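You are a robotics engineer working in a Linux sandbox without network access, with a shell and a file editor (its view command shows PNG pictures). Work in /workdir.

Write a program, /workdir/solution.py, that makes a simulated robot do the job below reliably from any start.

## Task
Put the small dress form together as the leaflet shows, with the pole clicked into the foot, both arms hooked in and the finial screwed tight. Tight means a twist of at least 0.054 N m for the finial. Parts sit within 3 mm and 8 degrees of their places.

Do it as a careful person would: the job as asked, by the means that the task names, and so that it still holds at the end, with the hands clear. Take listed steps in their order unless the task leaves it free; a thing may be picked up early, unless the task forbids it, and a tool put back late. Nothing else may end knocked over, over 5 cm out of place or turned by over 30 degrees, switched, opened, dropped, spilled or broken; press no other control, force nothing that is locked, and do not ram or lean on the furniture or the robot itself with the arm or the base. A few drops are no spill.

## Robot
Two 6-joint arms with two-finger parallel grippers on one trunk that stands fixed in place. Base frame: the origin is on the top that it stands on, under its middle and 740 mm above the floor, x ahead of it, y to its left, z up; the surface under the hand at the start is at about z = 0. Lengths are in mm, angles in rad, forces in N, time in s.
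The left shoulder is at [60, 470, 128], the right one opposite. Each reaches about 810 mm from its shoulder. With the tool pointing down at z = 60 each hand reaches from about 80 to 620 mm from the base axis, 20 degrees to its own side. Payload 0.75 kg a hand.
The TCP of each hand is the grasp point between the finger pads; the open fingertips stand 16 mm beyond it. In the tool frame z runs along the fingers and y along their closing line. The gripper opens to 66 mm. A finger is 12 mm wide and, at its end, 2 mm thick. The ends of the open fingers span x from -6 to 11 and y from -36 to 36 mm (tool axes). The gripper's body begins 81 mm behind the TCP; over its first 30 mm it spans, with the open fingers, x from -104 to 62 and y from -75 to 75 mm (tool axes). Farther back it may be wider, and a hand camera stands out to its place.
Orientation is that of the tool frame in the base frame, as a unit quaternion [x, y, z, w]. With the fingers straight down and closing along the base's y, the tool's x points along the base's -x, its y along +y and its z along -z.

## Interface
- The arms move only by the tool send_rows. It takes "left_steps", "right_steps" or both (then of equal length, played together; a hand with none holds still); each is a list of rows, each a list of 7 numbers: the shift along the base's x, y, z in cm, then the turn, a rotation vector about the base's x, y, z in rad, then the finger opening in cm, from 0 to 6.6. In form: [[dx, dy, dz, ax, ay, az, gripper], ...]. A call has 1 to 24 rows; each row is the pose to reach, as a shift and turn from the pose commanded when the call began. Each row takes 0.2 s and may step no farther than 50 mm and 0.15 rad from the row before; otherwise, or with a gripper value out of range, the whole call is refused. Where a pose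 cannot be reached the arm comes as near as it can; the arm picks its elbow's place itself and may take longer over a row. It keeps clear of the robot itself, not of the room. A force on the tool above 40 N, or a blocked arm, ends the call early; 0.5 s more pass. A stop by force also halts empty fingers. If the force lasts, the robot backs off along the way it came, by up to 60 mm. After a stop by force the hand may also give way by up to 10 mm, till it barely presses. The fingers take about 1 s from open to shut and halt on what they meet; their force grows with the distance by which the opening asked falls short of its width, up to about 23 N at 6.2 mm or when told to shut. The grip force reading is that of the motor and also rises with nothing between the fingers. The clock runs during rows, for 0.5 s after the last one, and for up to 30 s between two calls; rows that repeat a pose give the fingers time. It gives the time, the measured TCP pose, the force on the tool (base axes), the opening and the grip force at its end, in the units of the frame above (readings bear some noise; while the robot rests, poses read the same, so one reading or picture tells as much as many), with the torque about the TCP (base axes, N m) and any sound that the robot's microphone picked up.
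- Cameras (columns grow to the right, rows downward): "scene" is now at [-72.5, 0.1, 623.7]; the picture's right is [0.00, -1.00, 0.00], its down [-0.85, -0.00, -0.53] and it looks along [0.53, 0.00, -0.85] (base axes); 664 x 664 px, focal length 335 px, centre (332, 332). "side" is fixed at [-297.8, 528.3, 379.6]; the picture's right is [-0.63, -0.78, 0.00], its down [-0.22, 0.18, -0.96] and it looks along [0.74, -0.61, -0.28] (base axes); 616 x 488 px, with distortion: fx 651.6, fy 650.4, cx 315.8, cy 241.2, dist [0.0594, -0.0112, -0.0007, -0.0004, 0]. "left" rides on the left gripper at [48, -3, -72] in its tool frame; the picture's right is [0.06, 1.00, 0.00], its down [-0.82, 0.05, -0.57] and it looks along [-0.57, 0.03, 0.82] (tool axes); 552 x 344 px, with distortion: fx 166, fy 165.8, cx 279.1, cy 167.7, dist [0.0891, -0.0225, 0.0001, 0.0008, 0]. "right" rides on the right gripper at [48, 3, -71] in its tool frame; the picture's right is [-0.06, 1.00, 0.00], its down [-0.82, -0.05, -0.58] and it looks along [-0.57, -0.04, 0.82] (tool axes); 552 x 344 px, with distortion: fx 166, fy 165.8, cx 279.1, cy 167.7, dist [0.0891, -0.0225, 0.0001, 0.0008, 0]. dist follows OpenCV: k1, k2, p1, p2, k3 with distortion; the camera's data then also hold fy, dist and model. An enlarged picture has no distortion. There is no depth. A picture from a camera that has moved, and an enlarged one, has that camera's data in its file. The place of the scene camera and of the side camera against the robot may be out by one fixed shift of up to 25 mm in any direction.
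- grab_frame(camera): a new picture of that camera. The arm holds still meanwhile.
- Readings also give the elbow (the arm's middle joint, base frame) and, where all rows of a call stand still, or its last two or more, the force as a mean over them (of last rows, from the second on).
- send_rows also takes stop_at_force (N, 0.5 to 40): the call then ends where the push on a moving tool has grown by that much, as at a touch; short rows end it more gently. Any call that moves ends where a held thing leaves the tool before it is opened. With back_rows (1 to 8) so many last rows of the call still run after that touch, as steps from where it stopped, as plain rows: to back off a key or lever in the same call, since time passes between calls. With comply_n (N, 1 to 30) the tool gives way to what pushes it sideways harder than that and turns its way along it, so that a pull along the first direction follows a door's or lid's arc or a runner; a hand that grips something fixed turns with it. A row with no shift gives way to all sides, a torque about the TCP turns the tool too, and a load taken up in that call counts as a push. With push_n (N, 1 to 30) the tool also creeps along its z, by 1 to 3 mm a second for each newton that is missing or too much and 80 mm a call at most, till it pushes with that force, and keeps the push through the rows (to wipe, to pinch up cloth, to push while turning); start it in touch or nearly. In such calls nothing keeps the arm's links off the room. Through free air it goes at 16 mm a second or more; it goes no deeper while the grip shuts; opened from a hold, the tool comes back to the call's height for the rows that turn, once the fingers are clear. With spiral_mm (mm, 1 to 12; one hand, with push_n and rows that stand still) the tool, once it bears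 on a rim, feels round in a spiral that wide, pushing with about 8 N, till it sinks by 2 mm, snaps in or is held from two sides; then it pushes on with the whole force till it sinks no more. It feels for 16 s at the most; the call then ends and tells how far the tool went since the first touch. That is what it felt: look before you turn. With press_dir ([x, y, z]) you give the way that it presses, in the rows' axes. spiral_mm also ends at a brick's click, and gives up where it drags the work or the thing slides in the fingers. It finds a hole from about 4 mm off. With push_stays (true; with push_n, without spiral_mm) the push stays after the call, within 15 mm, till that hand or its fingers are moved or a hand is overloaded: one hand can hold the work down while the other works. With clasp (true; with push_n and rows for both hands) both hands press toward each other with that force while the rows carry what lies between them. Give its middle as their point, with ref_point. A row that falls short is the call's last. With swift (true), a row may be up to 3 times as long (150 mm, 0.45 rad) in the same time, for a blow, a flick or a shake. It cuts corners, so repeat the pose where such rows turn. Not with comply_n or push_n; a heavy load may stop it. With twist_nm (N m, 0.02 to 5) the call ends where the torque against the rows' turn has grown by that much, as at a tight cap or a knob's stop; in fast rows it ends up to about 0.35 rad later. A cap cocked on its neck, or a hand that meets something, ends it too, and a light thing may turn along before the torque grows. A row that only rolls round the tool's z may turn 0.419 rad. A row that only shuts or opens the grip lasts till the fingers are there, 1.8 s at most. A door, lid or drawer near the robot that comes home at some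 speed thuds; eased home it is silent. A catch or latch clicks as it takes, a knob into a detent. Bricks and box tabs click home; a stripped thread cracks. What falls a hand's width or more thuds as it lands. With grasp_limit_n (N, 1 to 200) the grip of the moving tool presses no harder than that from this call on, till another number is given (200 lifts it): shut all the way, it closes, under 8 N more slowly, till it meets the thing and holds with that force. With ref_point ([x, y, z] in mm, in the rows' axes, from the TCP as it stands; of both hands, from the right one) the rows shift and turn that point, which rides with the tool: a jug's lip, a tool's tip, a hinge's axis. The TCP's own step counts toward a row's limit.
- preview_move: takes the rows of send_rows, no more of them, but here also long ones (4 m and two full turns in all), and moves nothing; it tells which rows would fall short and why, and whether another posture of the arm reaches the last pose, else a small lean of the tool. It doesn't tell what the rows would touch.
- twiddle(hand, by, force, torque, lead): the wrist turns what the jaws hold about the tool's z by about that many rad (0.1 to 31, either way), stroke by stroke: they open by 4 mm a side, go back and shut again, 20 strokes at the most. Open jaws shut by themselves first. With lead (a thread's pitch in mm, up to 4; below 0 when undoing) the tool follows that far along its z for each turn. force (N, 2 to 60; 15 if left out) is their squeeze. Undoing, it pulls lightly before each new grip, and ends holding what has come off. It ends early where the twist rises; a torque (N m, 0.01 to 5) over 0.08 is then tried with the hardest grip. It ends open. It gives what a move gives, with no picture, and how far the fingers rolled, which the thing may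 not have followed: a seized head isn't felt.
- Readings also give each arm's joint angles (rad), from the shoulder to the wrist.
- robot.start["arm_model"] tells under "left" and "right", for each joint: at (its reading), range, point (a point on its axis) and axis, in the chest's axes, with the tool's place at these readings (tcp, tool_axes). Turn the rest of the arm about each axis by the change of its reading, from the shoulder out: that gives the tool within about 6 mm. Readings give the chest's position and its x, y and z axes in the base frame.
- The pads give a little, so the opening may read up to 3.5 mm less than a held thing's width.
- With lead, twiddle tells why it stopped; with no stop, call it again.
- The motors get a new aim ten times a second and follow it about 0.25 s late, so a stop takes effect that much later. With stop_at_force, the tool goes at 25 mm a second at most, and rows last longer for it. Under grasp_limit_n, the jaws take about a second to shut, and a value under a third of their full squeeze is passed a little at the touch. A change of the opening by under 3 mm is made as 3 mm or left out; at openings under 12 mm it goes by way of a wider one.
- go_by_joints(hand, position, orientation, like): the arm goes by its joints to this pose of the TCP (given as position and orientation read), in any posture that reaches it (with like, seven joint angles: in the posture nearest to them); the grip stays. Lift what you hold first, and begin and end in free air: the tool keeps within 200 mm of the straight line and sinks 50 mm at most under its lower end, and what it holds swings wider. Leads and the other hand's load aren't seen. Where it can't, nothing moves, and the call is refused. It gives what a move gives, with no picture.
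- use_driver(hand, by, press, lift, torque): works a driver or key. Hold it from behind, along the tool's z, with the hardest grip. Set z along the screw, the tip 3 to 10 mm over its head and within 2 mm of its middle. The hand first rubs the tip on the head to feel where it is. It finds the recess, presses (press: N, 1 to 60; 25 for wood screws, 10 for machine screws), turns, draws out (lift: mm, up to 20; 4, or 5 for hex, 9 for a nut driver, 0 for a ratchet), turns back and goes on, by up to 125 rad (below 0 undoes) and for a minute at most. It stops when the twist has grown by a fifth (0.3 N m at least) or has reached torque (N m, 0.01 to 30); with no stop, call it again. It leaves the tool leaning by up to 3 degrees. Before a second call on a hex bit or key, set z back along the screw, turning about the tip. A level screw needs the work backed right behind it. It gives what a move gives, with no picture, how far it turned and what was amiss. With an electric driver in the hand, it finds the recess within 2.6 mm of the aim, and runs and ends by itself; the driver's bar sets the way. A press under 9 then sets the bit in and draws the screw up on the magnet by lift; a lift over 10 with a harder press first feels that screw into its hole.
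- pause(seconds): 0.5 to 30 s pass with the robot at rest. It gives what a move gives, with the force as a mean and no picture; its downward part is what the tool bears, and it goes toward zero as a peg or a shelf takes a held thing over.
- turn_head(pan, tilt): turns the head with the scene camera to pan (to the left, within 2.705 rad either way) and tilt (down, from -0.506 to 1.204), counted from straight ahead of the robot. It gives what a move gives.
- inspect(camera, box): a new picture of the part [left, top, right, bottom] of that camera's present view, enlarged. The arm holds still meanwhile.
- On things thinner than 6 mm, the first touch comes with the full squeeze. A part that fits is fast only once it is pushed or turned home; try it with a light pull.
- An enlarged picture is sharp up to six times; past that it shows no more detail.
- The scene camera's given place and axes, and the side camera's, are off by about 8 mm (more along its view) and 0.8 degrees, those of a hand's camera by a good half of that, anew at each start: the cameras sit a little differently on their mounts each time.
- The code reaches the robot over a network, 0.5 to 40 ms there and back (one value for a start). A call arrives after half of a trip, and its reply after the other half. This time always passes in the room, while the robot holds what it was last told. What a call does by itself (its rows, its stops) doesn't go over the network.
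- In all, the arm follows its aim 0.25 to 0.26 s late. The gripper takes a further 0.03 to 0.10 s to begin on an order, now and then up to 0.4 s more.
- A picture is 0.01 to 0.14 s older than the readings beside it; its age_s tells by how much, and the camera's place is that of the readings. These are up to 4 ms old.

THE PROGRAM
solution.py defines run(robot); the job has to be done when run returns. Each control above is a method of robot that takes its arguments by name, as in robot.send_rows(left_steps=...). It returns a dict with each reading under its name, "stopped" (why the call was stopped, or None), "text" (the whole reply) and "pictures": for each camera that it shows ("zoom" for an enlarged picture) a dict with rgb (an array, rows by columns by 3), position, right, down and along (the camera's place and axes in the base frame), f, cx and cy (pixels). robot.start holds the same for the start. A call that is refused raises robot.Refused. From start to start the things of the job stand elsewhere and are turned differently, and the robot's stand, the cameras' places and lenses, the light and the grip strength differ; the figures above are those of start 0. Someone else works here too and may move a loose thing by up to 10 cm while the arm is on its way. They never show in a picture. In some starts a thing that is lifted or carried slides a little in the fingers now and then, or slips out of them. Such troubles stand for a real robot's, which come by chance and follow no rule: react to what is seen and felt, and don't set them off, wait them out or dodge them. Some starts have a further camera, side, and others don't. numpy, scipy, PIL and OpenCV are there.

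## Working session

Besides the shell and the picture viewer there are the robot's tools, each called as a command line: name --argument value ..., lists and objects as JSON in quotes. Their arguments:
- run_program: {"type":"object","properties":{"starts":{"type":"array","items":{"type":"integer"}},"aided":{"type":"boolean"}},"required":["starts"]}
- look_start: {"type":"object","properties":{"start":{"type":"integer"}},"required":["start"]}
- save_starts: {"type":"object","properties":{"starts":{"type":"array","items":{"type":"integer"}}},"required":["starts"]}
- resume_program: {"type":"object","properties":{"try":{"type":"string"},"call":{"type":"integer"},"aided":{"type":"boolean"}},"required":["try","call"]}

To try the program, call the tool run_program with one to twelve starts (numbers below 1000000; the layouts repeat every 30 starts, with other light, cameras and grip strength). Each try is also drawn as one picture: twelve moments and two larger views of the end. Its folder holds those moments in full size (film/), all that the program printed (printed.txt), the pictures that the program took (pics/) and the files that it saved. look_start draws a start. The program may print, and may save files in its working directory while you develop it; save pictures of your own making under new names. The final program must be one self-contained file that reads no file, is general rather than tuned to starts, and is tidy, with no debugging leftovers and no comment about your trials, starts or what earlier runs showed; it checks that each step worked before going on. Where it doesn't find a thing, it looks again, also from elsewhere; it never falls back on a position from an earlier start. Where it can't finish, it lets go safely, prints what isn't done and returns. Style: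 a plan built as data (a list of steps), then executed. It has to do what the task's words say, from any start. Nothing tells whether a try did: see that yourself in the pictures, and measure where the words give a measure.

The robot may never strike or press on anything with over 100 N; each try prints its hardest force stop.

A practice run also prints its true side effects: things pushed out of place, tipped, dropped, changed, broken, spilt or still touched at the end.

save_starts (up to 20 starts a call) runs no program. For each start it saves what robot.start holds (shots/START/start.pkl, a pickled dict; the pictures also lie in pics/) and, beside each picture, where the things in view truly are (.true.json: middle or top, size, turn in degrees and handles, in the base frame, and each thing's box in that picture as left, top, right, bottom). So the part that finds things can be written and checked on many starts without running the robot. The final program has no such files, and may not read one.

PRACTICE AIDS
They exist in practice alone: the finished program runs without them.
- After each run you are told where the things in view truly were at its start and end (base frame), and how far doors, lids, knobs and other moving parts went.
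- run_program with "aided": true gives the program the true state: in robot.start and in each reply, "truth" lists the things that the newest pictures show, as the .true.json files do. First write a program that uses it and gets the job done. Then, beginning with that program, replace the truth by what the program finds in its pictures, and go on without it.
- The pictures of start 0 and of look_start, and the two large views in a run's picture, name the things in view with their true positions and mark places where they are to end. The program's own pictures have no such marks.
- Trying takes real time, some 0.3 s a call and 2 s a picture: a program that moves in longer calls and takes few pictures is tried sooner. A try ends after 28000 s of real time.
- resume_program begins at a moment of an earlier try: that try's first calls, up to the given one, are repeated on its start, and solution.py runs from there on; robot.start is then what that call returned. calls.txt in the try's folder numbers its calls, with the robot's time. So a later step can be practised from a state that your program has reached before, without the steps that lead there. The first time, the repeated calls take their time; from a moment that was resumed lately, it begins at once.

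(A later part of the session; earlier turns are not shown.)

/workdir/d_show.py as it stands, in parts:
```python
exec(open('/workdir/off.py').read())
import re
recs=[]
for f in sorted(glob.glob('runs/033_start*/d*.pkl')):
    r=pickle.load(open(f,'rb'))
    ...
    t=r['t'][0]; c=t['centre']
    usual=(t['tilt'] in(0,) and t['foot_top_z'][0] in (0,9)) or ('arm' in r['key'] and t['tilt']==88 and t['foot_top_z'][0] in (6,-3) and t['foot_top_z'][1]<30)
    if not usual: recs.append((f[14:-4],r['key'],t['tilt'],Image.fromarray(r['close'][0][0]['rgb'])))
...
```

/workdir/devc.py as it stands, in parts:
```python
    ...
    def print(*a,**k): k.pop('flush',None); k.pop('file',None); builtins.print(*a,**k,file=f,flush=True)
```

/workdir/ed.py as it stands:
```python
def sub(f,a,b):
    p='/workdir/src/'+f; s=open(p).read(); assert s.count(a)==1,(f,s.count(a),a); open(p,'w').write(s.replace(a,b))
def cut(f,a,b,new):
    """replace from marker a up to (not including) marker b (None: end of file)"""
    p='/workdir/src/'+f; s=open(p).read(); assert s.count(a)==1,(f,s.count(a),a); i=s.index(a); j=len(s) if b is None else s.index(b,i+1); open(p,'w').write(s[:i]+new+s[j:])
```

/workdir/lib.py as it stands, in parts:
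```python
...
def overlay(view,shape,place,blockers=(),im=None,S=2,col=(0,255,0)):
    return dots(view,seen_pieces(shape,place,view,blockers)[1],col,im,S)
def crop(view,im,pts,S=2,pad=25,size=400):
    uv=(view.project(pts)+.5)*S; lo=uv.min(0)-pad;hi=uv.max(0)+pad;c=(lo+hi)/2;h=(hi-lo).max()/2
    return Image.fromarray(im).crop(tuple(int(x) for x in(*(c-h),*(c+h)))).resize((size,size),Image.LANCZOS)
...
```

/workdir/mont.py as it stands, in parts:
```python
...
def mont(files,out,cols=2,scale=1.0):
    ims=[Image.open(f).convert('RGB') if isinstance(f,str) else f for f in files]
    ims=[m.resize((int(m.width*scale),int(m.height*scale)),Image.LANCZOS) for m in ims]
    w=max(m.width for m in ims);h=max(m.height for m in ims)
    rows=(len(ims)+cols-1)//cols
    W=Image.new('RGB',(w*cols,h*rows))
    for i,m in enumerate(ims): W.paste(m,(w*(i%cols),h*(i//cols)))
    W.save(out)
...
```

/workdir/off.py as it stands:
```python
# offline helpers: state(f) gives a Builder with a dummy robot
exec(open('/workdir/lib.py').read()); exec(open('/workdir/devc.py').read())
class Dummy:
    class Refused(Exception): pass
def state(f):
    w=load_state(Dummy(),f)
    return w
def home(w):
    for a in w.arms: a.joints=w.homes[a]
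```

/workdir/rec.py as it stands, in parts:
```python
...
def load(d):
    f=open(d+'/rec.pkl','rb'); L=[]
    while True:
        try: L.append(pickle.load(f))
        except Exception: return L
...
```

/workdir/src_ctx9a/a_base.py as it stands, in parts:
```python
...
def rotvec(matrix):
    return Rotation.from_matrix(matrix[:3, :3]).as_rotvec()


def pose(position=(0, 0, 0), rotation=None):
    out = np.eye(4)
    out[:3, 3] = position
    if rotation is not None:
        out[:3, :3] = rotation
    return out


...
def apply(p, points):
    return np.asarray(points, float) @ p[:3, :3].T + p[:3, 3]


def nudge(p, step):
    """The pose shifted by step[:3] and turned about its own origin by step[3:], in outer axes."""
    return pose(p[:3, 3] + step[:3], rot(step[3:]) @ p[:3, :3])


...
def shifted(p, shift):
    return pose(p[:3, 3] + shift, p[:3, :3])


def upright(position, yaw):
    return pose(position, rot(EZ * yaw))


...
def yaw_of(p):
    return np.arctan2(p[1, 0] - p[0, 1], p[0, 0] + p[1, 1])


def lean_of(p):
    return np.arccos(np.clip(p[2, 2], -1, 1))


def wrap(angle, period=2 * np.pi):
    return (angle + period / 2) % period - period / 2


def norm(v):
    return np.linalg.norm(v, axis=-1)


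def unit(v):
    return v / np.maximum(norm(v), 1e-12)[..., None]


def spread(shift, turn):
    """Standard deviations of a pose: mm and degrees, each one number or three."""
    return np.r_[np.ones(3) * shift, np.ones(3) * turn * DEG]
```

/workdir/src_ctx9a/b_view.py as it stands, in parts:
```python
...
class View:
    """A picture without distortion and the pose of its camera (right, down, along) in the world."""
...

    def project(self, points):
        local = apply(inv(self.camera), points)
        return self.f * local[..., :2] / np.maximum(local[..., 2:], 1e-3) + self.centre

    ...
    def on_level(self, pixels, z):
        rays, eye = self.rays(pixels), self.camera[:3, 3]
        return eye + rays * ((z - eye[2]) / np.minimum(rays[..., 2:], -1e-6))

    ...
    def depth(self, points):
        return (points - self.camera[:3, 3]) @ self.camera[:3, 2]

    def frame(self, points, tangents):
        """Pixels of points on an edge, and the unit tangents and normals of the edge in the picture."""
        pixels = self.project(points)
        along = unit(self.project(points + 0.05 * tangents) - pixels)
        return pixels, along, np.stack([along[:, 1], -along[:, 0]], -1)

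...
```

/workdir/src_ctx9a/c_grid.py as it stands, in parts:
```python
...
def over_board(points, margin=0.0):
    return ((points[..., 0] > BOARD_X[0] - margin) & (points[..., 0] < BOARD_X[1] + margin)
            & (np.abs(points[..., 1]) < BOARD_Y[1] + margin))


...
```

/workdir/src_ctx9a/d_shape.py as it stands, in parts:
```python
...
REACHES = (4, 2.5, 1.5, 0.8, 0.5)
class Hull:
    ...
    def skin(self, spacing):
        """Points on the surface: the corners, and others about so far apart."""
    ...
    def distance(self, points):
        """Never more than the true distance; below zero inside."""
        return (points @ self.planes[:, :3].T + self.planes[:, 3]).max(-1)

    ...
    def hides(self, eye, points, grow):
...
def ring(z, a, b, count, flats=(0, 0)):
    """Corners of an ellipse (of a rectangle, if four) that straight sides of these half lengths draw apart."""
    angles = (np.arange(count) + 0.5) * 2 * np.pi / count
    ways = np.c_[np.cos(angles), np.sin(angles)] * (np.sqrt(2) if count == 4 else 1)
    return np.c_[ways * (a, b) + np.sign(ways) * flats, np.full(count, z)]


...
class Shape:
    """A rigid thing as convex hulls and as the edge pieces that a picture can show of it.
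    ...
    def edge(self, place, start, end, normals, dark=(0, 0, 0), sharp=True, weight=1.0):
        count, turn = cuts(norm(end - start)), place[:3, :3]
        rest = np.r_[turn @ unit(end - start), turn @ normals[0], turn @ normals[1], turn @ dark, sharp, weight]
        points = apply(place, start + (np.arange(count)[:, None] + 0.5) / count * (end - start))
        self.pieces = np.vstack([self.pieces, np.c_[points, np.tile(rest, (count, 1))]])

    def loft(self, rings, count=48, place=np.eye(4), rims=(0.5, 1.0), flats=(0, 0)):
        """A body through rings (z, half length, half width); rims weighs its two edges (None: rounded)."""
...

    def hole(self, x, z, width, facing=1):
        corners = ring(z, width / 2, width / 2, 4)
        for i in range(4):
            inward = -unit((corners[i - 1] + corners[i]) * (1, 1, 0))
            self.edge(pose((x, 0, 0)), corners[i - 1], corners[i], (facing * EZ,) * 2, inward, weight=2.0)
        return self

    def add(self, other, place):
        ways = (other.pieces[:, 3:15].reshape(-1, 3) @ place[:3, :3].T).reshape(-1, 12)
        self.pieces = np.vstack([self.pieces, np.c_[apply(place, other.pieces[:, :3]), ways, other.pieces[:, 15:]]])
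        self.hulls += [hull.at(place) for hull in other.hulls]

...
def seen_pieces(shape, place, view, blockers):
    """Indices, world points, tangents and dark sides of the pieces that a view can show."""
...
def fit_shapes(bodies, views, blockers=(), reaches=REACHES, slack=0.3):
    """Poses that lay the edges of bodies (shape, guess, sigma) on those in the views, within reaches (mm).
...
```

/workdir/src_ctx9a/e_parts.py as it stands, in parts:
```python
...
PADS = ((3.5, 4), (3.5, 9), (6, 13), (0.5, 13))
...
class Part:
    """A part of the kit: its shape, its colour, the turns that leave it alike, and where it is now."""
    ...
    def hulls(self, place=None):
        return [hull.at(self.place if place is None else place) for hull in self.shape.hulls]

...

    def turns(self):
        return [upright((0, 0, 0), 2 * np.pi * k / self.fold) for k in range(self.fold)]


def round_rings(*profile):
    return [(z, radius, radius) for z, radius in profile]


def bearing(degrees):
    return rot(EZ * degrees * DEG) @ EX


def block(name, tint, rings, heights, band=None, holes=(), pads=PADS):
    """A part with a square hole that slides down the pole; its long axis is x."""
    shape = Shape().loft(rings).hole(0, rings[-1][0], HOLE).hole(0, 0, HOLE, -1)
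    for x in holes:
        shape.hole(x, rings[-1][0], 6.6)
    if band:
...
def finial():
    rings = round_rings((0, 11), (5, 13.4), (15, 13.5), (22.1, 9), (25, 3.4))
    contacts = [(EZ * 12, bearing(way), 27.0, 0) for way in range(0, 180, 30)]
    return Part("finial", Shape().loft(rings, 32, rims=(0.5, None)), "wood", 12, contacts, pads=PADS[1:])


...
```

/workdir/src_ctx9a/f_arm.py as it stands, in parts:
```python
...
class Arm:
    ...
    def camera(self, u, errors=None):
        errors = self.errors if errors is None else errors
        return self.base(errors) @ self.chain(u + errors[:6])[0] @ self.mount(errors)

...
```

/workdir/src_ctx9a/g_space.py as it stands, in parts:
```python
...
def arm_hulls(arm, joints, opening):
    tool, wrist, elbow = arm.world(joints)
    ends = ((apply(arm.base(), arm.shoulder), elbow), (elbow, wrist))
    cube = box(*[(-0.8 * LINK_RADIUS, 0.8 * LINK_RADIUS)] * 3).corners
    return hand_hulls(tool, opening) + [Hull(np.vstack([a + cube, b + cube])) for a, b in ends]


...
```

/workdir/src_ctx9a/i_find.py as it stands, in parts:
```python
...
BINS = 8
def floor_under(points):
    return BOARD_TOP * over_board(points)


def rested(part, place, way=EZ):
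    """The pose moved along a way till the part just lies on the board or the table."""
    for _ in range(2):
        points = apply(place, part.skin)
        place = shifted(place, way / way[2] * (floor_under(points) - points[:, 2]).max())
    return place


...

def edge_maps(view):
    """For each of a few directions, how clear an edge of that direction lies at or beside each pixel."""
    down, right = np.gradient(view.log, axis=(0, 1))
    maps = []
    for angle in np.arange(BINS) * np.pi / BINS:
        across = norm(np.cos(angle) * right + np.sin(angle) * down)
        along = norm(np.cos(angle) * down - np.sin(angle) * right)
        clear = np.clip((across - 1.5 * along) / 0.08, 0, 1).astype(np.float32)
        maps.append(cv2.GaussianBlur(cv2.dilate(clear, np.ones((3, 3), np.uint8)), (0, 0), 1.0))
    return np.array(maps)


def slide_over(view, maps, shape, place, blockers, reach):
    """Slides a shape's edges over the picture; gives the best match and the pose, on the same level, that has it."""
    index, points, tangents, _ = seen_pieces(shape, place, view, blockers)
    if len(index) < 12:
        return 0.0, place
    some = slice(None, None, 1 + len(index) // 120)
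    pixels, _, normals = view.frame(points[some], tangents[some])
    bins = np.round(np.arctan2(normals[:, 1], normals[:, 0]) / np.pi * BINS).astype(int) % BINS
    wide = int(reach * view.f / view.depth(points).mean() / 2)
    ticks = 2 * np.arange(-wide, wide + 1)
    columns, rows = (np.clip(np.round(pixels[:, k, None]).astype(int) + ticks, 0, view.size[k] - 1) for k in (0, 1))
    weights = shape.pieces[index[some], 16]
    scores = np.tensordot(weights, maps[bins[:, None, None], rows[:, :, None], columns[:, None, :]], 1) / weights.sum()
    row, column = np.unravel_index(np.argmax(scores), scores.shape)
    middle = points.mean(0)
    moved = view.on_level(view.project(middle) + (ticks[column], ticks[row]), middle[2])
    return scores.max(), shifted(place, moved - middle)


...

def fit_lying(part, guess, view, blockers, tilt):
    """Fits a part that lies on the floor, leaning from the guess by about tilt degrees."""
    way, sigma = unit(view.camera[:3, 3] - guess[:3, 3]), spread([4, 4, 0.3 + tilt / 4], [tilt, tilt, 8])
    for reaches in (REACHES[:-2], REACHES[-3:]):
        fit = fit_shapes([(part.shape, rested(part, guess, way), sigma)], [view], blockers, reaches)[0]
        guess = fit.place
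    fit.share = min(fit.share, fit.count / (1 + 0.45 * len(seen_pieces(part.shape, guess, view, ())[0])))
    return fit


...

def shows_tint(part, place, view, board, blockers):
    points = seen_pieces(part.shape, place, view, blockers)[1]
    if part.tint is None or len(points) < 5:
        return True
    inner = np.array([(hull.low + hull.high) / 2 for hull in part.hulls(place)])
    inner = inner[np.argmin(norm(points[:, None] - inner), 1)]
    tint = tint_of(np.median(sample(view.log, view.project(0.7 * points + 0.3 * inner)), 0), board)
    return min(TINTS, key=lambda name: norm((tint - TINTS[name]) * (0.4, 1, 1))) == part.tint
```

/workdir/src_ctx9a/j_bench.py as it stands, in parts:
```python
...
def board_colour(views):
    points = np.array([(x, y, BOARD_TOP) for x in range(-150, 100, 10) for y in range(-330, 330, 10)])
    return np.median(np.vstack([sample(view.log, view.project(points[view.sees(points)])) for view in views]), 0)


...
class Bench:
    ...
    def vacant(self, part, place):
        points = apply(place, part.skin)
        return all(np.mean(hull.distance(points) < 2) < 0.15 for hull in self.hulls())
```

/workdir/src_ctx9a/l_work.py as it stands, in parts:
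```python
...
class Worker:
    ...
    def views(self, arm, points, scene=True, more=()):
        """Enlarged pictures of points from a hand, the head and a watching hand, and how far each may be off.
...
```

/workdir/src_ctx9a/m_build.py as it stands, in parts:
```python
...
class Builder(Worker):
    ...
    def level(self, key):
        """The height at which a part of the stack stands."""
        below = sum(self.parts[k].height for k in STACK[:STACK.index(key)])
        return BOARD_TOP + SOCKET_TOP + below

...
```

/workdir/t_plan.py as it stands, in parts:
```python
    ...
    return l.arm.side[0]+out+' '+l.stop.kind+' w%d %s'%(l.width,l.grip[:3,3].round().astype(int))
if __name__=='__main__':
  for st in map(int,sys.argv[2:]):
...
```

View /workdir/m1.png

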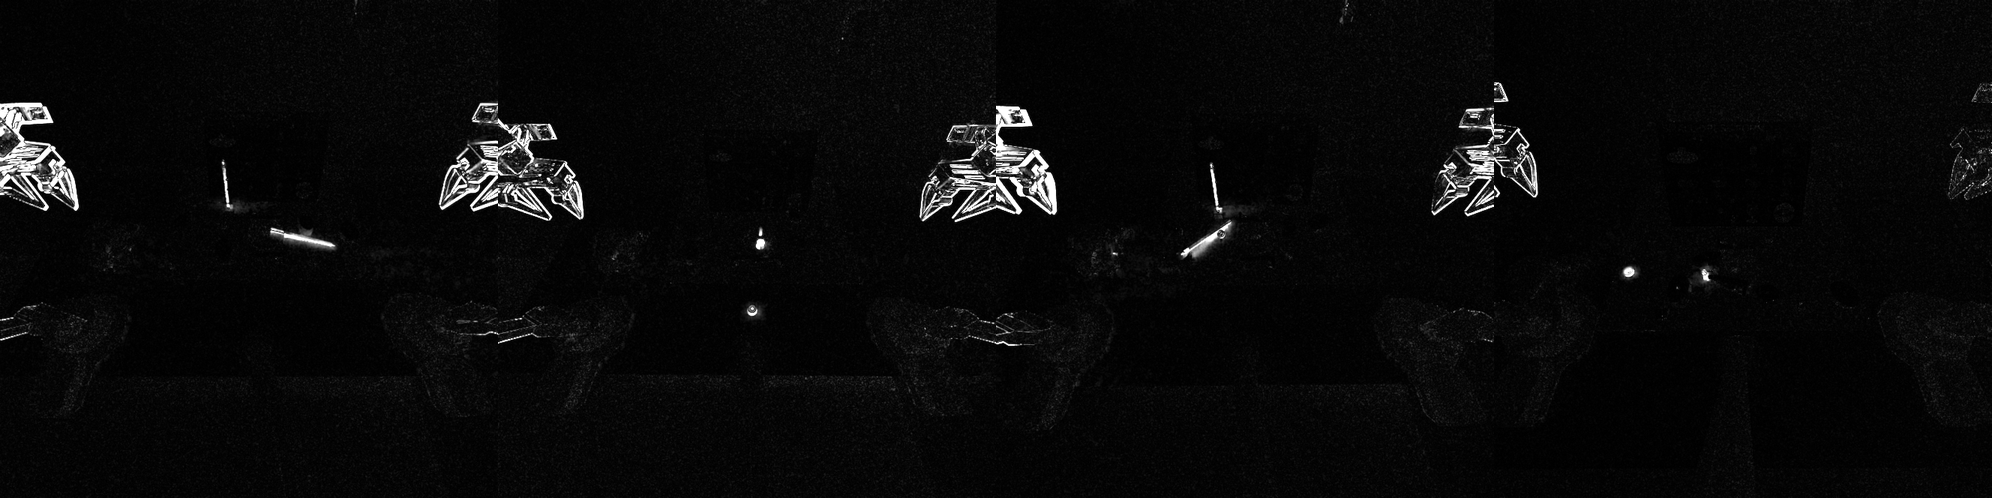

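```bash
cd /workdir; python3 - <<'E'
from ed import *
sub('b_view.py','''    def project(self, points):''','''    def coarse(self, point, grain):
        """The view with pixels that cover at least so many mm at a point."""
        size = np.round(self.size * min(1.0, self.depth(point) / self.f / grain)).astype(int)
        rgb, (cx, cy) = cv2.resize(self.rgb, size, interpolation=cv2.INTER_AREA), (self.centre + 0.5) * size / self.size
        return View({"rgb": rgb, "f": self.f * size[0] / self.size[0], "cx": cx, "cy": cy}, self.camera)

    def project(self, points):''')
sub('i_find.py','''def rested(part, place, way=EZ):
    """The pose moved along a way till the part just lies on the board or the table."""
    for _ in range(2):
        points = apply(place, part.skin)
        place = shifted(place, way / way[2] * (floor_under(points) - points[:, 2]).max())
''','''def rested(part, place, way=EZ, level=0.0):
    """The pose moved along a way till the part just lies on the board, on the table or at a higher level."""
    for _ in range(2):
        points = apply(place, part.skin)
        place = shifted(place, way / way[2] * (np.maximum(floor_under(points), level) - points[:, 2]).max())
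''')
sub('i_find.py','''def edge_maps(view):''','''def changed_spots(before, after, hulls, moving):
    """Points on the floor or the hulls behind the patches, away from moving hulls, in which two views differ."""
    change = after.log - before.log
    changed = (norm(change - np.median(change, (0, 1))) > 0.25).astype(np.uint8)
    for hull in moving:
        outline = cv2.convexHull(after.project(hull.corners).astype(np.int32))
        cv2.polylines(cv2.fillConvexPoly(changed, outline, 0), [outline], True, 0, 15)
    changed = cv2.dilate(cv2.morphologyEx(changed, cv2.MORPH_OPEN, np.ones((2, 2), np.uint8)), np.ones((5, 5), np.uint8))
    _, _, stats, middles = cv2.connectedComponentsWithStats(changed)
    spots = []
    for k in 1 + np.argsort(-stats[1:, cv2.CC_STAT_AREA])[:6]:
        ray = np.linspace(after.on_level(middles[k], BOARD_TOP), after.camera[:3, 3], 200)[:110]
        spot = ray[np.nonzero(np.min([hull.distance(ray) for hull in hulls], 0) < 0)[0].max(initial=0)]
        if stats[k, cv2.CC_STAT_AREA] > 70 and over_board(spot, 300):
            spots.append(spot)
    return spots


def edge_maps(view):''')
cut('i_find.py','def slide_over','def fit_lying','''def slide_over(view, maps, shape, place, blockers, reach, level=True):
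    """Slides a shape's edges over the picture; gives the best match and its pose, at the same level or depth."""
    index, points, tangents, _ = seen_pieces(shape, place, view, blockers)
    if len(index) < 12:
        return 0.0, place
    some = slice(None, None, 1 + len(index) // 120)
    pixels, _, normals = view.frame(points[some], tangents[some])
    bins = np.round(np.arctan2(normals[:, 1], normals[:, 0]) / np.pi * BINS).astype(int) % BINS
    wide = int(reach * view.f / view.depth(points).mean() / 2)
    ticks = 2 * np.arange(-wide, wide + 1)
    columns, rows = (np.clip(np.round(pixels[:, k, None]).astype(int) + ticks, 0, view.size[k] - 1) for k in (0, 1))
    weights = shape.pieces[index[some], 16]
    scores = np.tensordot(weights, maps[bins[:, None, None], rows[:, :, None], columns[:, None, :]], 1) / weights.sum()
    row, column = np.unravel_index(np.argmax(scores), scores.shape)
    middle = points.mean(0)
    pixel = view.project(middle) + (ticks[column], ticks[row])
    moved = view.on_level(pixel, middle[2]) if level else view.camera[:3, 3] + view.rays(pixel) * view.depth(middle)
    return scores.max(), shifted(place, moved - middle)


def hunch(view, maps, part, spot, rest, blockers):
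    """The best match of a part that lies in a given way somewhere near a spot."""
    period = 2 * np.pi / (part.fold if abs(rest[2, 2]) > 0.5 else 1)
    size = norm(np.ptp(part.skin, axis=0)[:2] if abs(rest[2, 2]) > 0.5 else np.ptp(part.skin, axis=0))
    guesses = []
    for yaw in np.arange(0, period - 1e-6, np.clip(7 / size, 2 * DEG, 15 * DEG)):
        place = rested(part, upright(spot, yaw) @ rest @ pose(-part.middle), unit(view.camera[:3, 3] - spot))
        guesses.append(slide_over(view, maps, part.shape, place, blockers, 18 + size / 5))
    return max(guesses, key=lambda guess: guess[0])


def sighted(part, place, views, maps, blockers, reach, level):
    """Slides a part over each picture; gives the mean match and the pose on which the lines of sight agree.

    With one picture alone the part is taken to rest at a level.
    """
    slides = [slide_over(view, some, part.shape, place, blockers, reach, False) for view, some in zip(views, maps)]
    rays = [unit(apply(moved, part.middle) - view.camera[:3, 3]) for view, (_, moved) in zip(views, slides)]
    if len(views) == 1:
        return slides[0][0], rested(part, slides[0][1], rays[0], level)
    rows = np.vstack([np.eye(3) - np.outer(ray, ray) for ray in rays])
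    shifts = np.concatenate([(moved - place)[:3, 3] for _, moved in slides])
    shift = np.linalg.solve(rows.T @ rows + 0.01 * np.eye(3), rows.T @ shifts)
    discord = max(0.0, norm(rows @ shift - shifts) - 4) / 40
    return np.mean([score for score, _ in slides]) - discord, shifted(place, shift)


def any_lie(part, views, spot, blockers, slack=0.3):
    """Fits a part that lies in whatever way near a spot: the best of many turns are varied, then fitted."""
    random, size, eye = np.random.default_rng(0), norm(np.ptp(part.skin, axis=0)), views[0].camera[:3, 3]
    around = spot + box(*[(-size / 2, size / 2)] * 3).skin(size / 4)
    blockers = [hull for hull in blockers if any(hull.hides(v.camera[:3, 3], around, 0).any() for v in views)]
    turns = [upright((0, 0, 0), yaw * DEG) @ rest for rest in part.rests for yaw in range(0, 360, 8)]
    turns += [pose(rotation=turn) for turn in Rotation.random(1500, random_state=0).as_matrix()]
    places = [pose(spot) @ turn @ pose(-part.middle) for turn in turns]
    places = [rested(part, place, unit(eye - spot), spot[2]) for place in places] if len(views) == 1 else places
    for grain, reach, kept, wobble in ((1.6, 22 + size / 5, 40, 7), (1.1, 9, 20, 3), (0.8, 5, 8, 0)):
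        coarse = [view.coarse(spot, grain) for view in views]
        maps = [edge_maps(view) for view in coarse]
        best = []
        for _, place in sorted((sighted(part, place, coarse, maps, blockers, reach, spot[2]) for place in places),
                               key=lambda guess: -guess[0]):
            if len(best) < kept and all(part.apart(place, other) > 8 * DEG for other in best):
                best.append(place)
        places = [part.turned(place, random.normal(0, wobble * DEG * (k > 0), 3)) for place in best for k in range(12)]
    sigma = spread(4, 8) if len(views) > 1 else spread([4, 4, 1], 8)

    def fitted(place):
        for reaches in (REACHES[:-2], REACHES[-3:]):
            fit = fit_shapes([(part.shape, place, sigma)], views, blockers, reaches, slack)[0]
            place = fit.place
        return fit

    fit = max(map(fitted, best), key=lambda fit: fit.evidence)
    return max([fit] + [fitted(fit.place @ alike) for alike in part.lookalikes()], key=lambda fit: fit.evidence)


''')
cut('i_find.py','def fit_lying','def shows_tint','''def fit_lying(part, guess, view, blockers):
    """Fits a part that lies on the floor as it usually does."""
    tilt = 3 if part.name == "padded arm" else 0.3
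    way, sigma = unit(view.camera[:3, 3] - guess[:3, 3]), spread([4, 4, 0.3 + tilt / 4], [tilt, tilt, 8])
    for reaches in (REACHES[:-2], REACHES[-3:]):
        fit = fit_shapes([(part.shape, rested(part, guess, way), sigma)], [view], blockers, reaches)[0]
        guess = fit.place
    return fit


''')
sub('e_parts.py','''    def turns(self):
        return [upright((0, 0, 0), 2 * np.pi * k / self.fold) for k in range(self.fold)]
''','''    def turns(self):
        return [upright((0, 0, 0), 2 * np.pi * k / self.fold) for k in range(self.fold)]

    def lookalikes(self):
        """Turns after which the part has much the same outline."""
        turns = [rot(EZ * k * np.pi / 4) @ rot(EX * over * np.pi) for k in range(8 // min(self.fold, 4)) for over in (0, 1)]
        return [self.turned(np.eye(4), rotvec(turn)) for turn in turns[1:]]

    def turned(self, place, turn):
        """A pose turned about the middle of the part."""
        return nudge(place @ pose(self.middle), np.r_[0, 0, 0, turn]) @ pose(-self.middle)

    def apart(self, first, second):
        """The angle between two poses, less the turns that leave the part alike."""
        between = inv(first) @ second
        return np.hypot(lean_of(between), wrap(yaw_of(between), 2 * np.pi / self.fold))
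''')
E
cat > t_drop.py <<'E'
# offline: general finder on the drop records.  t_drop.py [all|odd|START/dI ...]
exec(open('/workdir/off.py').read())
from PIL import ImageDraw
def records(sel):
    for f in sorted(glob.glob('runs/033_start*/d*.pkl')):
        n=f[14:-4]
        if '68' in f: continue
        r=pickle.load(open(f,'rb'))
        if not r['t']: continue
        t=r['t'][0]
        usual=(t['tilt']==0 and t['foot_top_z'][0] in (0,9)) or ('arm' in r['key'] and t['tilt']==88 and t['foot_top_z'][0] in (6,-3) and t['foot_top_z'][1]<30)
        if n in sel or 'all' in sel or ('odd' in sel and not usual) or ('usual' in sel and usual): yield n,r,t
def setup(n,r):
    w=state('033_start'+n); w.clutter=w.bench.fixed[r['nfixed']:]; w.bench.fixed=w.bench.fixed[:r['nfixed']]; return w
if __name__=='__main__':
  ims=[]; out={}
  for n,r,t in records(sys.argv[1:]):
    w=setup(n,r); part=w.parts[r['key']]; c=t['centre']-w.foot0; t0=time.time()
    B,A=[View(r[k],w.rig.scene_camera) for k in('before','after')]
    spots=changed_spots(B,A,w.bench.hulls(),[h for a in w.arms for h in arm_hulls(a,a.joints,OPEN)])
    d=[norm(A.project(s)-A.project(c))*2.1 for s in spots]
    if not d or min(d)>60: print(n,r['key'],'NO SPOT',d); continue
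    spot=spots[np.argmin(d)]; v=View(*r['close'][1]); bl=w.bench.blockers()
    f1=any_lie(part,[v],spot,bl); t1=time.time()-t0
    e=lambda f:'%.2f n%3d d%5.1f tilt %3.0f'%(f.share,f.count,norm(apply(f.place,part.middle)-c),lean_of(f.place)/DEG)
    line='%-6s %-10s tilt %3d spots %d off %2.0f z %3.0f | %s'%(n,r['key'],t['tilt'],len(spots),min(d),spot[2],e(f1)); f=f1; vs=[View(*r['close'][0])]
    if r['hand']:
        ob=[a for a in w.arms if a.side==r['ob'][0]][0]; ob.joints=r['ob'][1]; bl=w.bench.blockers()
        vs.append(View(*r['hand'][0])); f=any_lie(part,vs,apply(f1.place,part.middle),bl,[.3,2.5]); line+=' | '+e(f)
    bad=norm(apply(f.place,part.middle)-c)>4 or abs(lean_of(f.place)/DEG-t['tilt'])>6
    print(line,'%.0f %.0fs'%(t1,time.time()-t0),'BAD' if bad else '',flush=True); out[n]=f.place
    if bad:
      for k,v in enumerate(vs):
        im=crop(v,overlay(v,part.shape,shifted(f.place,f.shifts[k]),bl,None,1),apply(f.place,part.skin),1,30,260); ImageDraw.Draw(im).text((2,2),n,fill=(255,0,0)); ims.append(im)
  if ims: mont(ims,'m1.png',6,1)
  pickle.dump(out,open('drops_%s.pkl'%sys.argv[1].replace('/','_'),'wb'))
E
timeout 570 python3 t_drop.py odd
```

```text
60/d0  pole       tilt  95 spots 2 off  6 z   9 | 0.88 n174 d108.7 tilt 136 | 0.51 n193 d 41.2 tilt  89 4 11s BAD
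60/d2  hip        tilt   0 spots 2 off 12 z  53 | 0.94 n247 d  2.4 tilt   0 | 0.95 n446 d  2.4 tilt   0 3 7s 
60/d4  chest      tilt  75 spots 1 off 30 z   9 | 0.89 n213 d  1.5 tilt  75 | 0.90 n391 d  1.4 tilt  75 2 6s 
60/d7  second arm tilt  77 spots 3 off  8 z   9 | 0.89 n173 d  5.6 tilt  77 | 0.70 n258 d  5.2 tilt  76 3 9s BAD
60/d8  neck       tilt   0 spots 2 off  7 z  18 | 0.79 n 19 d 82.0 tilt 100 | 0.52 n 34 d 95.8 tilt  99 2 4s BAD
61/d1  stem       tilt 103 spots 2 off  8 z   9 | 0.94 n105 d  0.3 tilt 103 | 0.94 n207 d  0.3 tilt 102 1 4s 
61/d10 finial     tilt  90 spots 2 off 18 z   9 | 0.85 n 39 d  3.4 tilt  31 | 0.77 n 68 d  2.9 tilt  35 1 4s BAD
61/d2  hip        tilt  87 spots 2 off 16 z   9 | 0.99 n196 d  0.5 tilt  87 | 0.94 n356 d  0.3 tilt  87 2 6s 
61/d6  first arm  tilt  25 spots 1 off 24 z  18 | 0.65 n108 d 14.0 tilt  25 | 0.88 n262 d  1.5 tilt  24 3 10s 
62/d1  stem       tilt   0 spots 2 off  4 z  18 | 0.99 n110 d  2.5 tilt   1 | 0.97 n216 d  1.2 tilt   0 2 5s 
62/d4  chest      tilt  75 spots 2 off  9 z   9 | 0.99 n158 d  1.5 tilt  74 | 0.79 n245 d  2.0 tilt  75 2 7s 
62/d7  second arm tilt  92 spots 2 off  6 z   9 | 0.93 n171 d  2.8 tilt  92 | 0.64 n222 d  1.8 tilt  92 3 8s 
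62/d8  neck       tilt   0 spots 2 off  9 z  31 | 0.99 n123 d  5.6 tilt   0 | 0.95 n215 d  2.4 tilt   0 2 5s 
63/d2  hip        tilt 179 spots 2 off 13 z  18 | 0.96 n226 d  1.2 tilt 179 | 0.95 n388 d  1.3 tilt 179 3 9s 
63/d3  waist      tilt 101 spots 2 off  7 z   9 | 0.92 n195 d  0.6 tilt 101 | 0.92 n337 d  0.4 tilt 101 2 6s 
63/d5  shoulder   tilt 176 spots 2 off 10 z   9 | 0.99 n164 d  1.2 tilt 176 | 0.97 n291 d  0.5 tilt 176 2 7s 
63/d8  neck       tilt 180 spots 2 off 58 z   9 | 0.47 n 28 d 76.2 tilt 101 | 0.37 n 30 d106.6 tilt 175 1 4s BAD
64/d0  pole       tilt  79 spots 3 off 17 z   9 | 0.95 n167 d 85.5 tilt 142 | 0.53 n169 d 96.5 tilt 111 3 10s BAD
64/d1  stem       tilt 103 spots 1 off 15 z   9 | 0.90 n103 d  1.7 tilt 102 | 0.77 n170 d  1.3 tilt 102 1 4s 
64/d7  second arm tilt  88 spots 2 off 13 z   9 | 0.95 n183 d  0.8 tilt  87 | 0.91 n299 d  0.4 tilt  88 3 9s 
64/d9  plate      tilt 180 spots 2 off  4 z   9 | 0.99 n 92 d  1.1 tilt 180 | 0.98 n180 d  2.4 tilt   0 1 3s BAD
65/d1  stem       tilt   0 spots 2 off  5 z  62 | 0.91 n 89 d  6.0 tilt   0 | 0.40 n 24 d 41.8 tilt 123 2 5s BAD
65/d8  neck       tilt   0 spots 3 off  5 z  90 | 1.00 n107 d  4.1 tilt   0 | 0.97 n184 d  0.8 tilt   0 2 4s 
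66/d4  chest      tilt 151 spots 2 off 11 z   9 | 0.90 n218 d  1.4 tilt 151 | 0.87 n347 d  1.1 tilt 151 3 8s 
67/d1  stem       tilt 103 spots 2 off  7 z   9 | 0.74 n 84 d 36.4 tilt   2 | 0.54 n 11 d 42.0 tilt  15 2 4s BAD
67/d10 finial     tilt  69 spots 5 off  9 z   9 | 0.86 n 41 d  0.9 tilt  71 | 0.72 n 68 d  1.5 tilt  71 1 4s 
67/d4  chest      tilt  11 spots 4 off  9 z   9 | 0.98 n230 d  0.4 tilt  11 | 0.97 n417 d  0.4 tilt  11 2 7s 
67/d5  shoulder   tilt 180 spots 2 off  8 z   9 | 0.95 n135 d  0.5 tilt 180 | 0.96 n240 d  0.6 tilt 180 2 6s 
67/d7  second arm tilt 101 spots 1 off 14 z  19 | 0.88 n168 d  5.6 tilt 100 | 0.76 n215 d  4.1 tilt 101 3 9s BAD
69/d2  hip        tilt   0 spots 2 off 20 z  82 | 0.94 n246 d  1.2 tilt   0 | 0.91 n433 d  1.1 tilt   0 2 7s 
69/d3  waist      tilt   0 spots 2 off  6 z 132 | 0.91 n188 d  4.8 tilt   1 | 0.91 n333 d  0.5 tilt   0 2 6s 
69/d7  second arm tilt  81 spots 2 off  9 z   9 | 0.86 n167 d  0.7 tilt  80 | 0.81 n238 d  2.2 tilt  80 3 8s 
69/d8  neck       tilt  99 spots 2 off  5 z   9 | 0.91 n111 d  0.5 tilt  99 | 0.84 n202 d  0.7 tilt  99 1 4s 
70/d3  waist      tilt  17 spots 4 off 14 z   9 | 0.89 n185 d  1.9 tilt  17 | 0.93 n353 d  1.4 tilt  17 2 7s 
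70/d5  shoulder   tilt  13 spots 1 off 20 z   9 | 0.89 n162 d  1.1 tilt  13 | 0.87 n325 d  0.9 tilt  13 2 6s 
70/d6 first arm NO SPOT [np.float64(60.43941491422726)]
70/d8  neck       tilt  99 spots 2 off  7 z   9 | 0.93 n113 d  0.9 tilt 100 | 0.92 n202 d  0.5 tilt  99 1 4s 
70/d9  plate      tilt  90 spots 2 off  8 z   9 | 0.95 n 49 d  0.6 tilt  90 | 0.94 n129 d  0.1 tilt  90 1 4s 
71/d10 finial     tilt 123 spots 2 off  8 z   9 | 0.92 n 49 d  3.4 tilt  91 | 0.72 n 65 d  1.6 tilt  14 1 3s BAD
71/d6  first arm  tilt  96 spots 2 off 13 z   9 | 0.92 n173 d  1.6 tilt  95 | 0.93 n300 d  1.9 tilt  96 3 9s 
71/d7  second arm tilt 100 spots 2 off 20 z   9 | 0.86 n165 d  0.4 tilt 101 | 0.87 n318 d  0.9 tilt 100 3 8s 
```

View /workdir/m1.png

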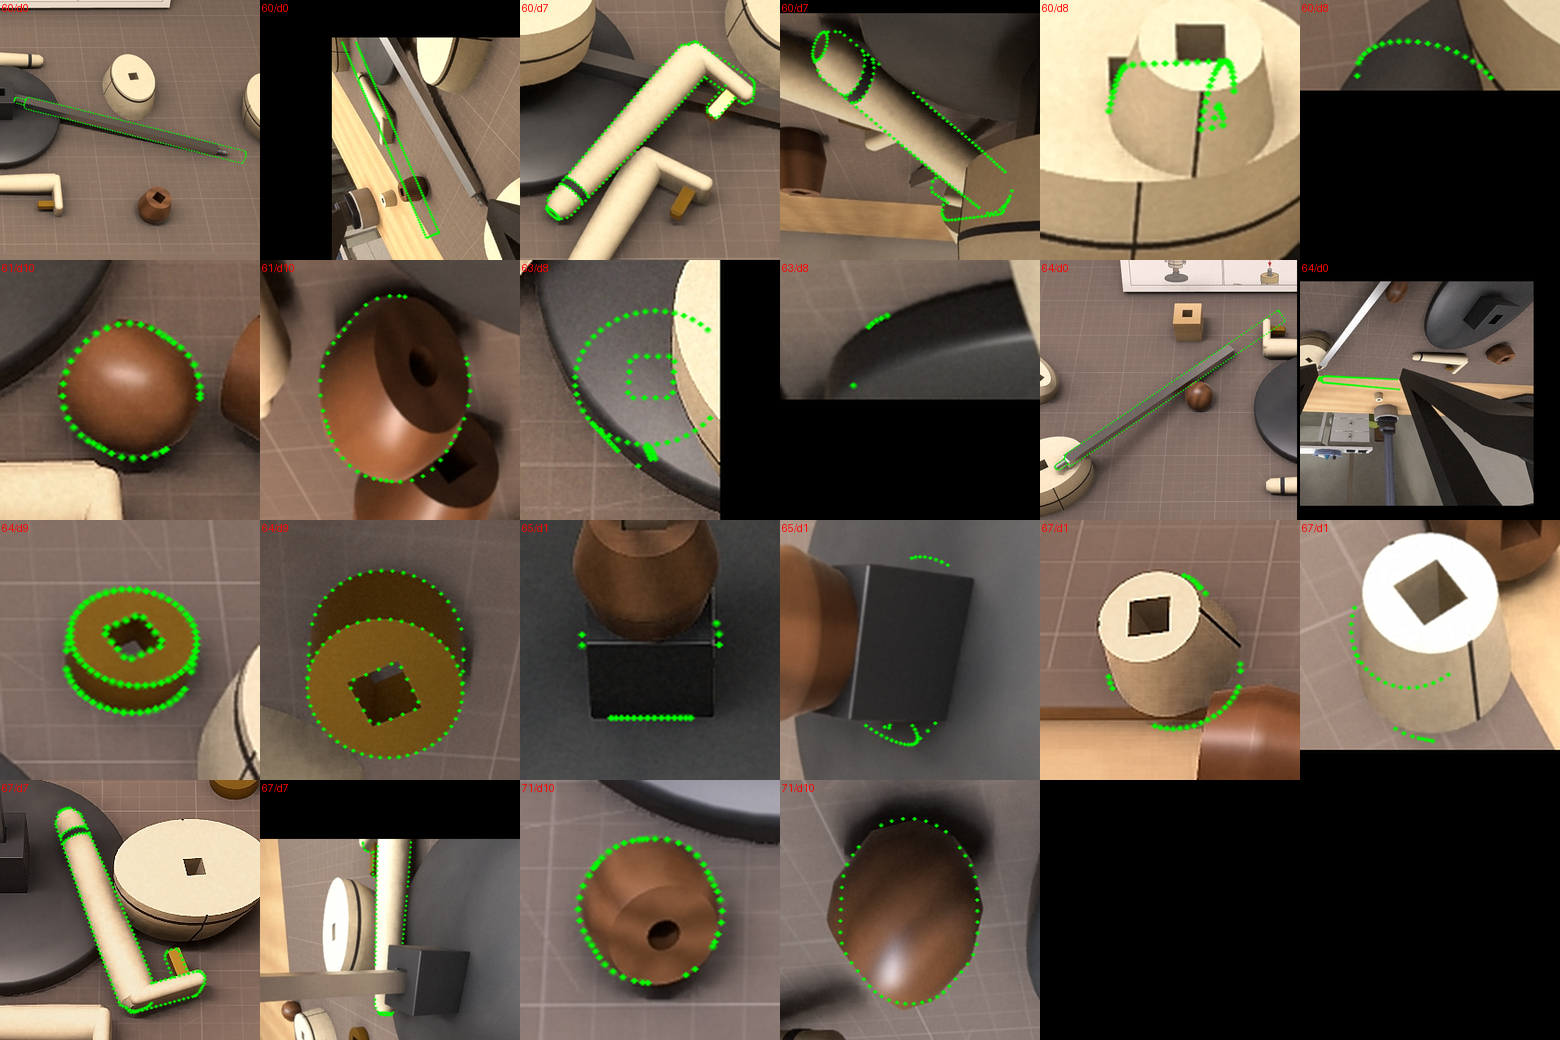

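```bash
cd /workdir; python3 - <<'E'
from ed import *
cut('d_shape.py','    def hole(self','    def add(self','''    def hole(self, x, z, width, facing=1, count=4):
        corners = ring(z, width / 2, width / 2, count)
        for i in range(count):
            inward = -unit((corners[i - 1] + corners[i]) * (1, 1, 0))
            self.edge(pose((x, 0, 0)), corners[i - 1], corners[i], (facing * EZ,) * 2, inward, weight=2.0)
        return self

''')
sub('e_parts.py','''    return Part("finial", Shape().loft(rings, 32, rims=(0.5, None)), "wood", 12, contacts, pads=PADS[1:])''',
'''    shape = Shape().loft(rings, 32, rims=(0.5, None)).hole(0, 0, 6.4, -1, 16)
    return Part("finial", shape, "wood", 12, contacts, pads=PADS[1:])''')
cut('i_find.py','def changed_spots','def edge_maps','''def changed_spots(before, after, hulls, moving):
    """Points on the floor or the hulls behind the patches, away from moving hulls, in which two views differ."""
    change = after.log - before.log
    change = np.clip(norm(change - np.median(change, (0, 1))) - 0.15, 0, 0.3)
    for hull in moving:
        outline = cv2.convexHull(after.project(hull.corners).astype(np.int32))
        cv2.polylines(cv2.fillConvexPoly(change, outline, 0), [outline], True, 0, 15)
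    change, spots = cv2.GaussianBlur(change, (0, 0), 5), []
    while change.max() > 0.04 and len(spots) < 12:
        pixel = cv2.minMaxLoc(change)[3]
        cv2.circle(change, pixel, 20, 0, -1)
        ray = np.linspace(after.on_level(pixel, BOARD_TOP), after.camera[:3, 3], 200)[:110]
        if over_board(ray[0], 300):
            spots.append(ray[np.nonzero(np.min([hull.distance(ray) for hull in hulls], 0) < 0)[0].max(initial=0)])
    return spots


''')
cut('i_find.py','def sighted','def fit_lying','''def sighted(part, place, views, maps, reach, level):
    """Slides a part over each picture; gives the mean match and the pose on which the lines of sight agree.

    With one picture alone the part is taken to rest at a level, and the lower it lies the better.
    """
    slides = [slide_over(view, some, part.shape, place, (), reach, False) for view, some in zip(views, maps)]
    rays = [unit(apply(moved, part.middle) - view.camera[:3, 3]) for view, (_, moved) in zip(views, slides)]
    if len(views) == 1:
        place = rested(part, slides[0][1], rays[0], level)
        return slides[0][0] - apply(place, part.middle)[2] / 300, place
    rows = np.vstack([np.eye(3) - np.outer(ray, ray) for ray in rays])
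    shifts = np.concatenate([(moved - place)[:3, 3] for _, moved in slides])
    shift = np.linalg.solve(rows.T @ rows + 0.01 * np.eye(3), rows.T @ shifts)
    discord = max(0.0, norm(rows @ shift - shifts) - 4) / 40
    return np.mean([score for score, _ in slides]) - discord, shifted(place, shift)


def any_lie(part, views, spot, blockers, likely, slack=0.3):
    """Fits a part that lies in whatever way near a spot: the best likely turns of many are varied, then fitted."""
    random, size, eye = np.random.default_rng(0), norm(np.ptp(part.skin, axis=0)), views[0].camera[:3, 3]
    turns = [upright((0, 0, 0), yaw * DEG) @ rest for rest in part.rests for yaw in range(0, 360, 4)]
    turns += [pose(rotation=turn) for turn in Rotation.random(1500, random_state=0).as_matrix()]
    places = [pose(spot) @ turn @ pose(-part.middle) for turn in turns]
    places = [rested(part, place, unit(eye - spot), spot[2]) for place in places] if len(views) == 1 else places
    for grain, reach, kept, wobble in ((1.6, 22 + size / 5, 40, 7), (1.1, 9, 20, 3), (0.8, 5, 8, 0)):
        coarse = [view.coarse(spot, grain) for view in views]
        maps, best = [edge_maps(view) for view in coarse], []
        guesses = sorted((sighted(part, place, coarse, maps, reach, spot[2]) for place in places), key=lambda g: -g[0])
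        for _, place in guesses[:600]:
            if len(best) < kept and all(part.apart(place, other) > 8 * DEG for other in best) and likely(place):
                best.append(place)
        places = [part.turned(place, random.normal(0, wobble * DEG * (k > 0), 3)) for place in best for k in range(12)]

    def fitted(place):
        for reaches in (REACHES[:-2], REACHES[-3:]):
            fit = fit_shapes([(part.shape, place, spread([4, 4, len(views) ** 2], 8))], views, blockers, reaches, slack)[0]
            place = fit.place
        return fit

    fits = sorted(map(fitted, best), key=lambda fit: -fit.evidence)[:1]
    fits += [fitted(fit.place @ alike) for fit in fits for alike in part.lookalikes()]
    return max(fits, key=lambda fit: fit.evidence, default=None)


''')
s=open('t_drop.py').read()
s=s.replace("f1=any_lie(part,[v],spot,bl); t1","board=board_colour([A]); lk=lambda v:(lambda p:w.bench.vacant(part,p) and shows_tint(part,p,v,board,()))\n    f1=any_lie(part,[v],spot,bl,lk(v))\n    if f1 is None: print(n,'NONE'); continue\n    t1").replace("bl,[.3,2.5])","bl,lk(vs[0]),[.3,2.5])")
s=s.replace("bad=norm(apply(f.place,part.middle)-c)>4 or abs(lean_of(f.place)/DEG-t['tilt'])>6","bad=norm(apply(f.place,part.middle)-c)>5.5 or abs(wrap(lean_of(f.place)/DEG-t['tilt'],180 if r['key']=='plate' else 360))>6")
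s=s.replace("    print(line,","    if bad or f.share<.7 or f1.share<.7 or len(sys.argv)>2: print(line,")
open('t_drop.py','w').write(s)
E
(timeout 570 python3 t_drop.py usual > usual.txt; cp m1.png m2.png) & timeout 570 python3 t_drop.py odd; cp m1.png m3.png; wait; cat usual.txt
```

```text
60/d7  second arm tilt  77 spots 5 off 21 z   9 | 0.92 n178 d 56.1 tilt  87 | 0.86 n271 d 56.8 tilt  88 3 9s BAD
60/d8  neck       tilt   0 spots 2 off  6 z  18 | 0.43 n 19 d 79.6 tilt  53 | 0.45 n 21 d 73.5 tilt  99 2 4s BAD
61/d10 finial     tilt  90 spots 3 off 20 z   9 | 0.88 n 38 d  3.3 tilt  31 | 0.79 n 66 d  3.1 tilt  36 1 4s BAD
61/d6  first arm  tilt  25 spots 3 off 13 z  18 | 0.65 n 83 d 39.4 tilt  43 | 0.43 n117 d 49.7 tilt 133 4 10s BAD
62/d7  second arm tilt  92 spots 4 off 22 z   9 | 0.92 n170 d  2.4 tilt  92 | 0.65 n226 d  1.9 tilt  92 3 8s 
62/d8  neck       tilt   0 spots 3 off  2 z  18 | 0.55 n 45 d  5.1 tilt  95 | 0.95 n215 d  2.4 tilt   0 2 5s 
64/d0  pole       tilt  79 spots 8 off 23 z   9 | 0.75 n152 d  2.8 tilt  78 | 0.69 n195 d 10.0 tilt  79 3 9s BAD
65/d1  stem       tilt   0 spots 2 off  5 z  62 | 0.91 n 88 d  6.3 tilt   0 | 0.41 n 55 d  7.7 tilt  81 2 5s BAD
65/d8 NONE
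67/d10 finial     tilt  69 spots 5 off  3 z   9 | 0.82 n 32 d  4.5 tilt  19 | 0.62 n 57 d  3.3 tilt  40 1 4s BAD
67/d7  second arm tilt 101 spots 6 off 19 z  19 | 0.88 n168 d  5.3 tilt 100 | 0.77 n223 d  8.3 tilt 101 3 9s BAD
69/d2  hip        tilt   0 spots 12 off 19 z   9 | 0.31 n 39 d 83.1 tilt 140 | 0.33 n 74 d 67.6 tilt 141 2 6s BAD
69/d3  waist      tilt   0 spots 5 off 18 z   9 | 0.53 n 51 d154.5 tilt 154 | 0.49 n 39 d159.5 tilt 149 3 5s BAD
71/d10 finial     tilt 123 spots 2 off  6 z   9 | 0.93 n 51 d  3.8 tilt  90 | 0.72 n 61 d  1.0 tilt  56 1 4s BAD
71/d6  first arm  tilt  96 spots 6 off 11 z   9 | 0.70 n123 d 10.1 tilt  84 | 0.61 n206 d  6.1 tilt  99 4 10s BAD
60/d1 stem NO SPOT []
60/d9  plate      tilt   0 spots 12 off 15 z   9 | 0.66 n 34 d 10.7 tilt 112 | 0.76 n139 d  0.7 tilt   0 2 4s 
64/d3 waist NO SPOT []
64/d5 shoulder NO SPOT []
65/d5 shoulder NO SPOT []
66/d10 finial NO SPOT []
```

```bash
cd /workdir
cat > t_fin.py <<'E'
exec(open('/workdir/t_drop.py').read().split("if __name__")[0])
ims=[]
for n,r,t in records(['61/d10','67/d10','71/d10','60/d10']):
    w=setup(n,r); part=w.parts['finial']; c=t['centre']-w.foot0
    vs=[View(*r['close'][0]),View(*r['hand'][0])]; ob=[a for a in w.arms if a.side==r['ob'][0]][0]; ob.joints=r['ob'][1]; bl=w.bench.blockers()
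    F=[fit_shapes([(part.shape,pose(c,rot(EZ*a*DEG)@rot(EX*t['tilt']*DEG))@pose(-part.middle),spread(2,4))],vs,bl,slack=[.3,2.5])[0] for a in range(0,360,10)]
    f=max(F,key=lambda f:f.evidence); print(n,t,f.share,f.count,f.evidence,lean_of(f.place)/DEG)
    for k,v in enumerate(vs):
        ims.append(crop(v,overlay(v,part.shape,shifted(f.place,f.shifts[k]),bl,None,3),apply(f.place,part.skin),3,40,380))
mont(ims,'m1.png',4,1)
E
python3 t_fin.py
```

```text
60/d10 {'name': 'finial', 'centre': [423.0, 114.0, 22.0], 'size': [27.0, 27.0, 25.0], 'yaw': -108.0, 'tilt': 0, 'foot_top_z': [9.0, 34.0]} 0.8746811106253225 88.34279217315758 75.68558434631515 0.30023216765772515
61/d10 {'name': 'finial', 'centre': [316.0, -103.0, 23.0], 'size': [27.0, 27.0, 25.0], 'yaw': -48.0, 'tilt': 90, 'foot_top_z': [7.0, 38.0]} 0.8748523273074431 123.35417815034948 105.70835630069895 90.02715657506454
67/d10 {'name': 'finial', 'centre': [313.0, 16.0, 24.0], 'size': [27.0, 27.0, 25.0], 'yaw': 0.0, 'tilt': 69, 'foot_top_z': [4.0, 44.0]} 0.7293370201756738 69.28701691668901 43.574033833378024 71.15133155567575
71/d10 {'name': 'finial', 'centre': [196.0, 39.0, 22.0], 'size': [27.0, 27.0, 25.0], 'yaw': -137.0, 'tilt': 123, 'foot_top_z': [2.0, 42.0]} 0.9140917397585034 127.05875182643197 115.11750365286395 122.84064431871282
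```

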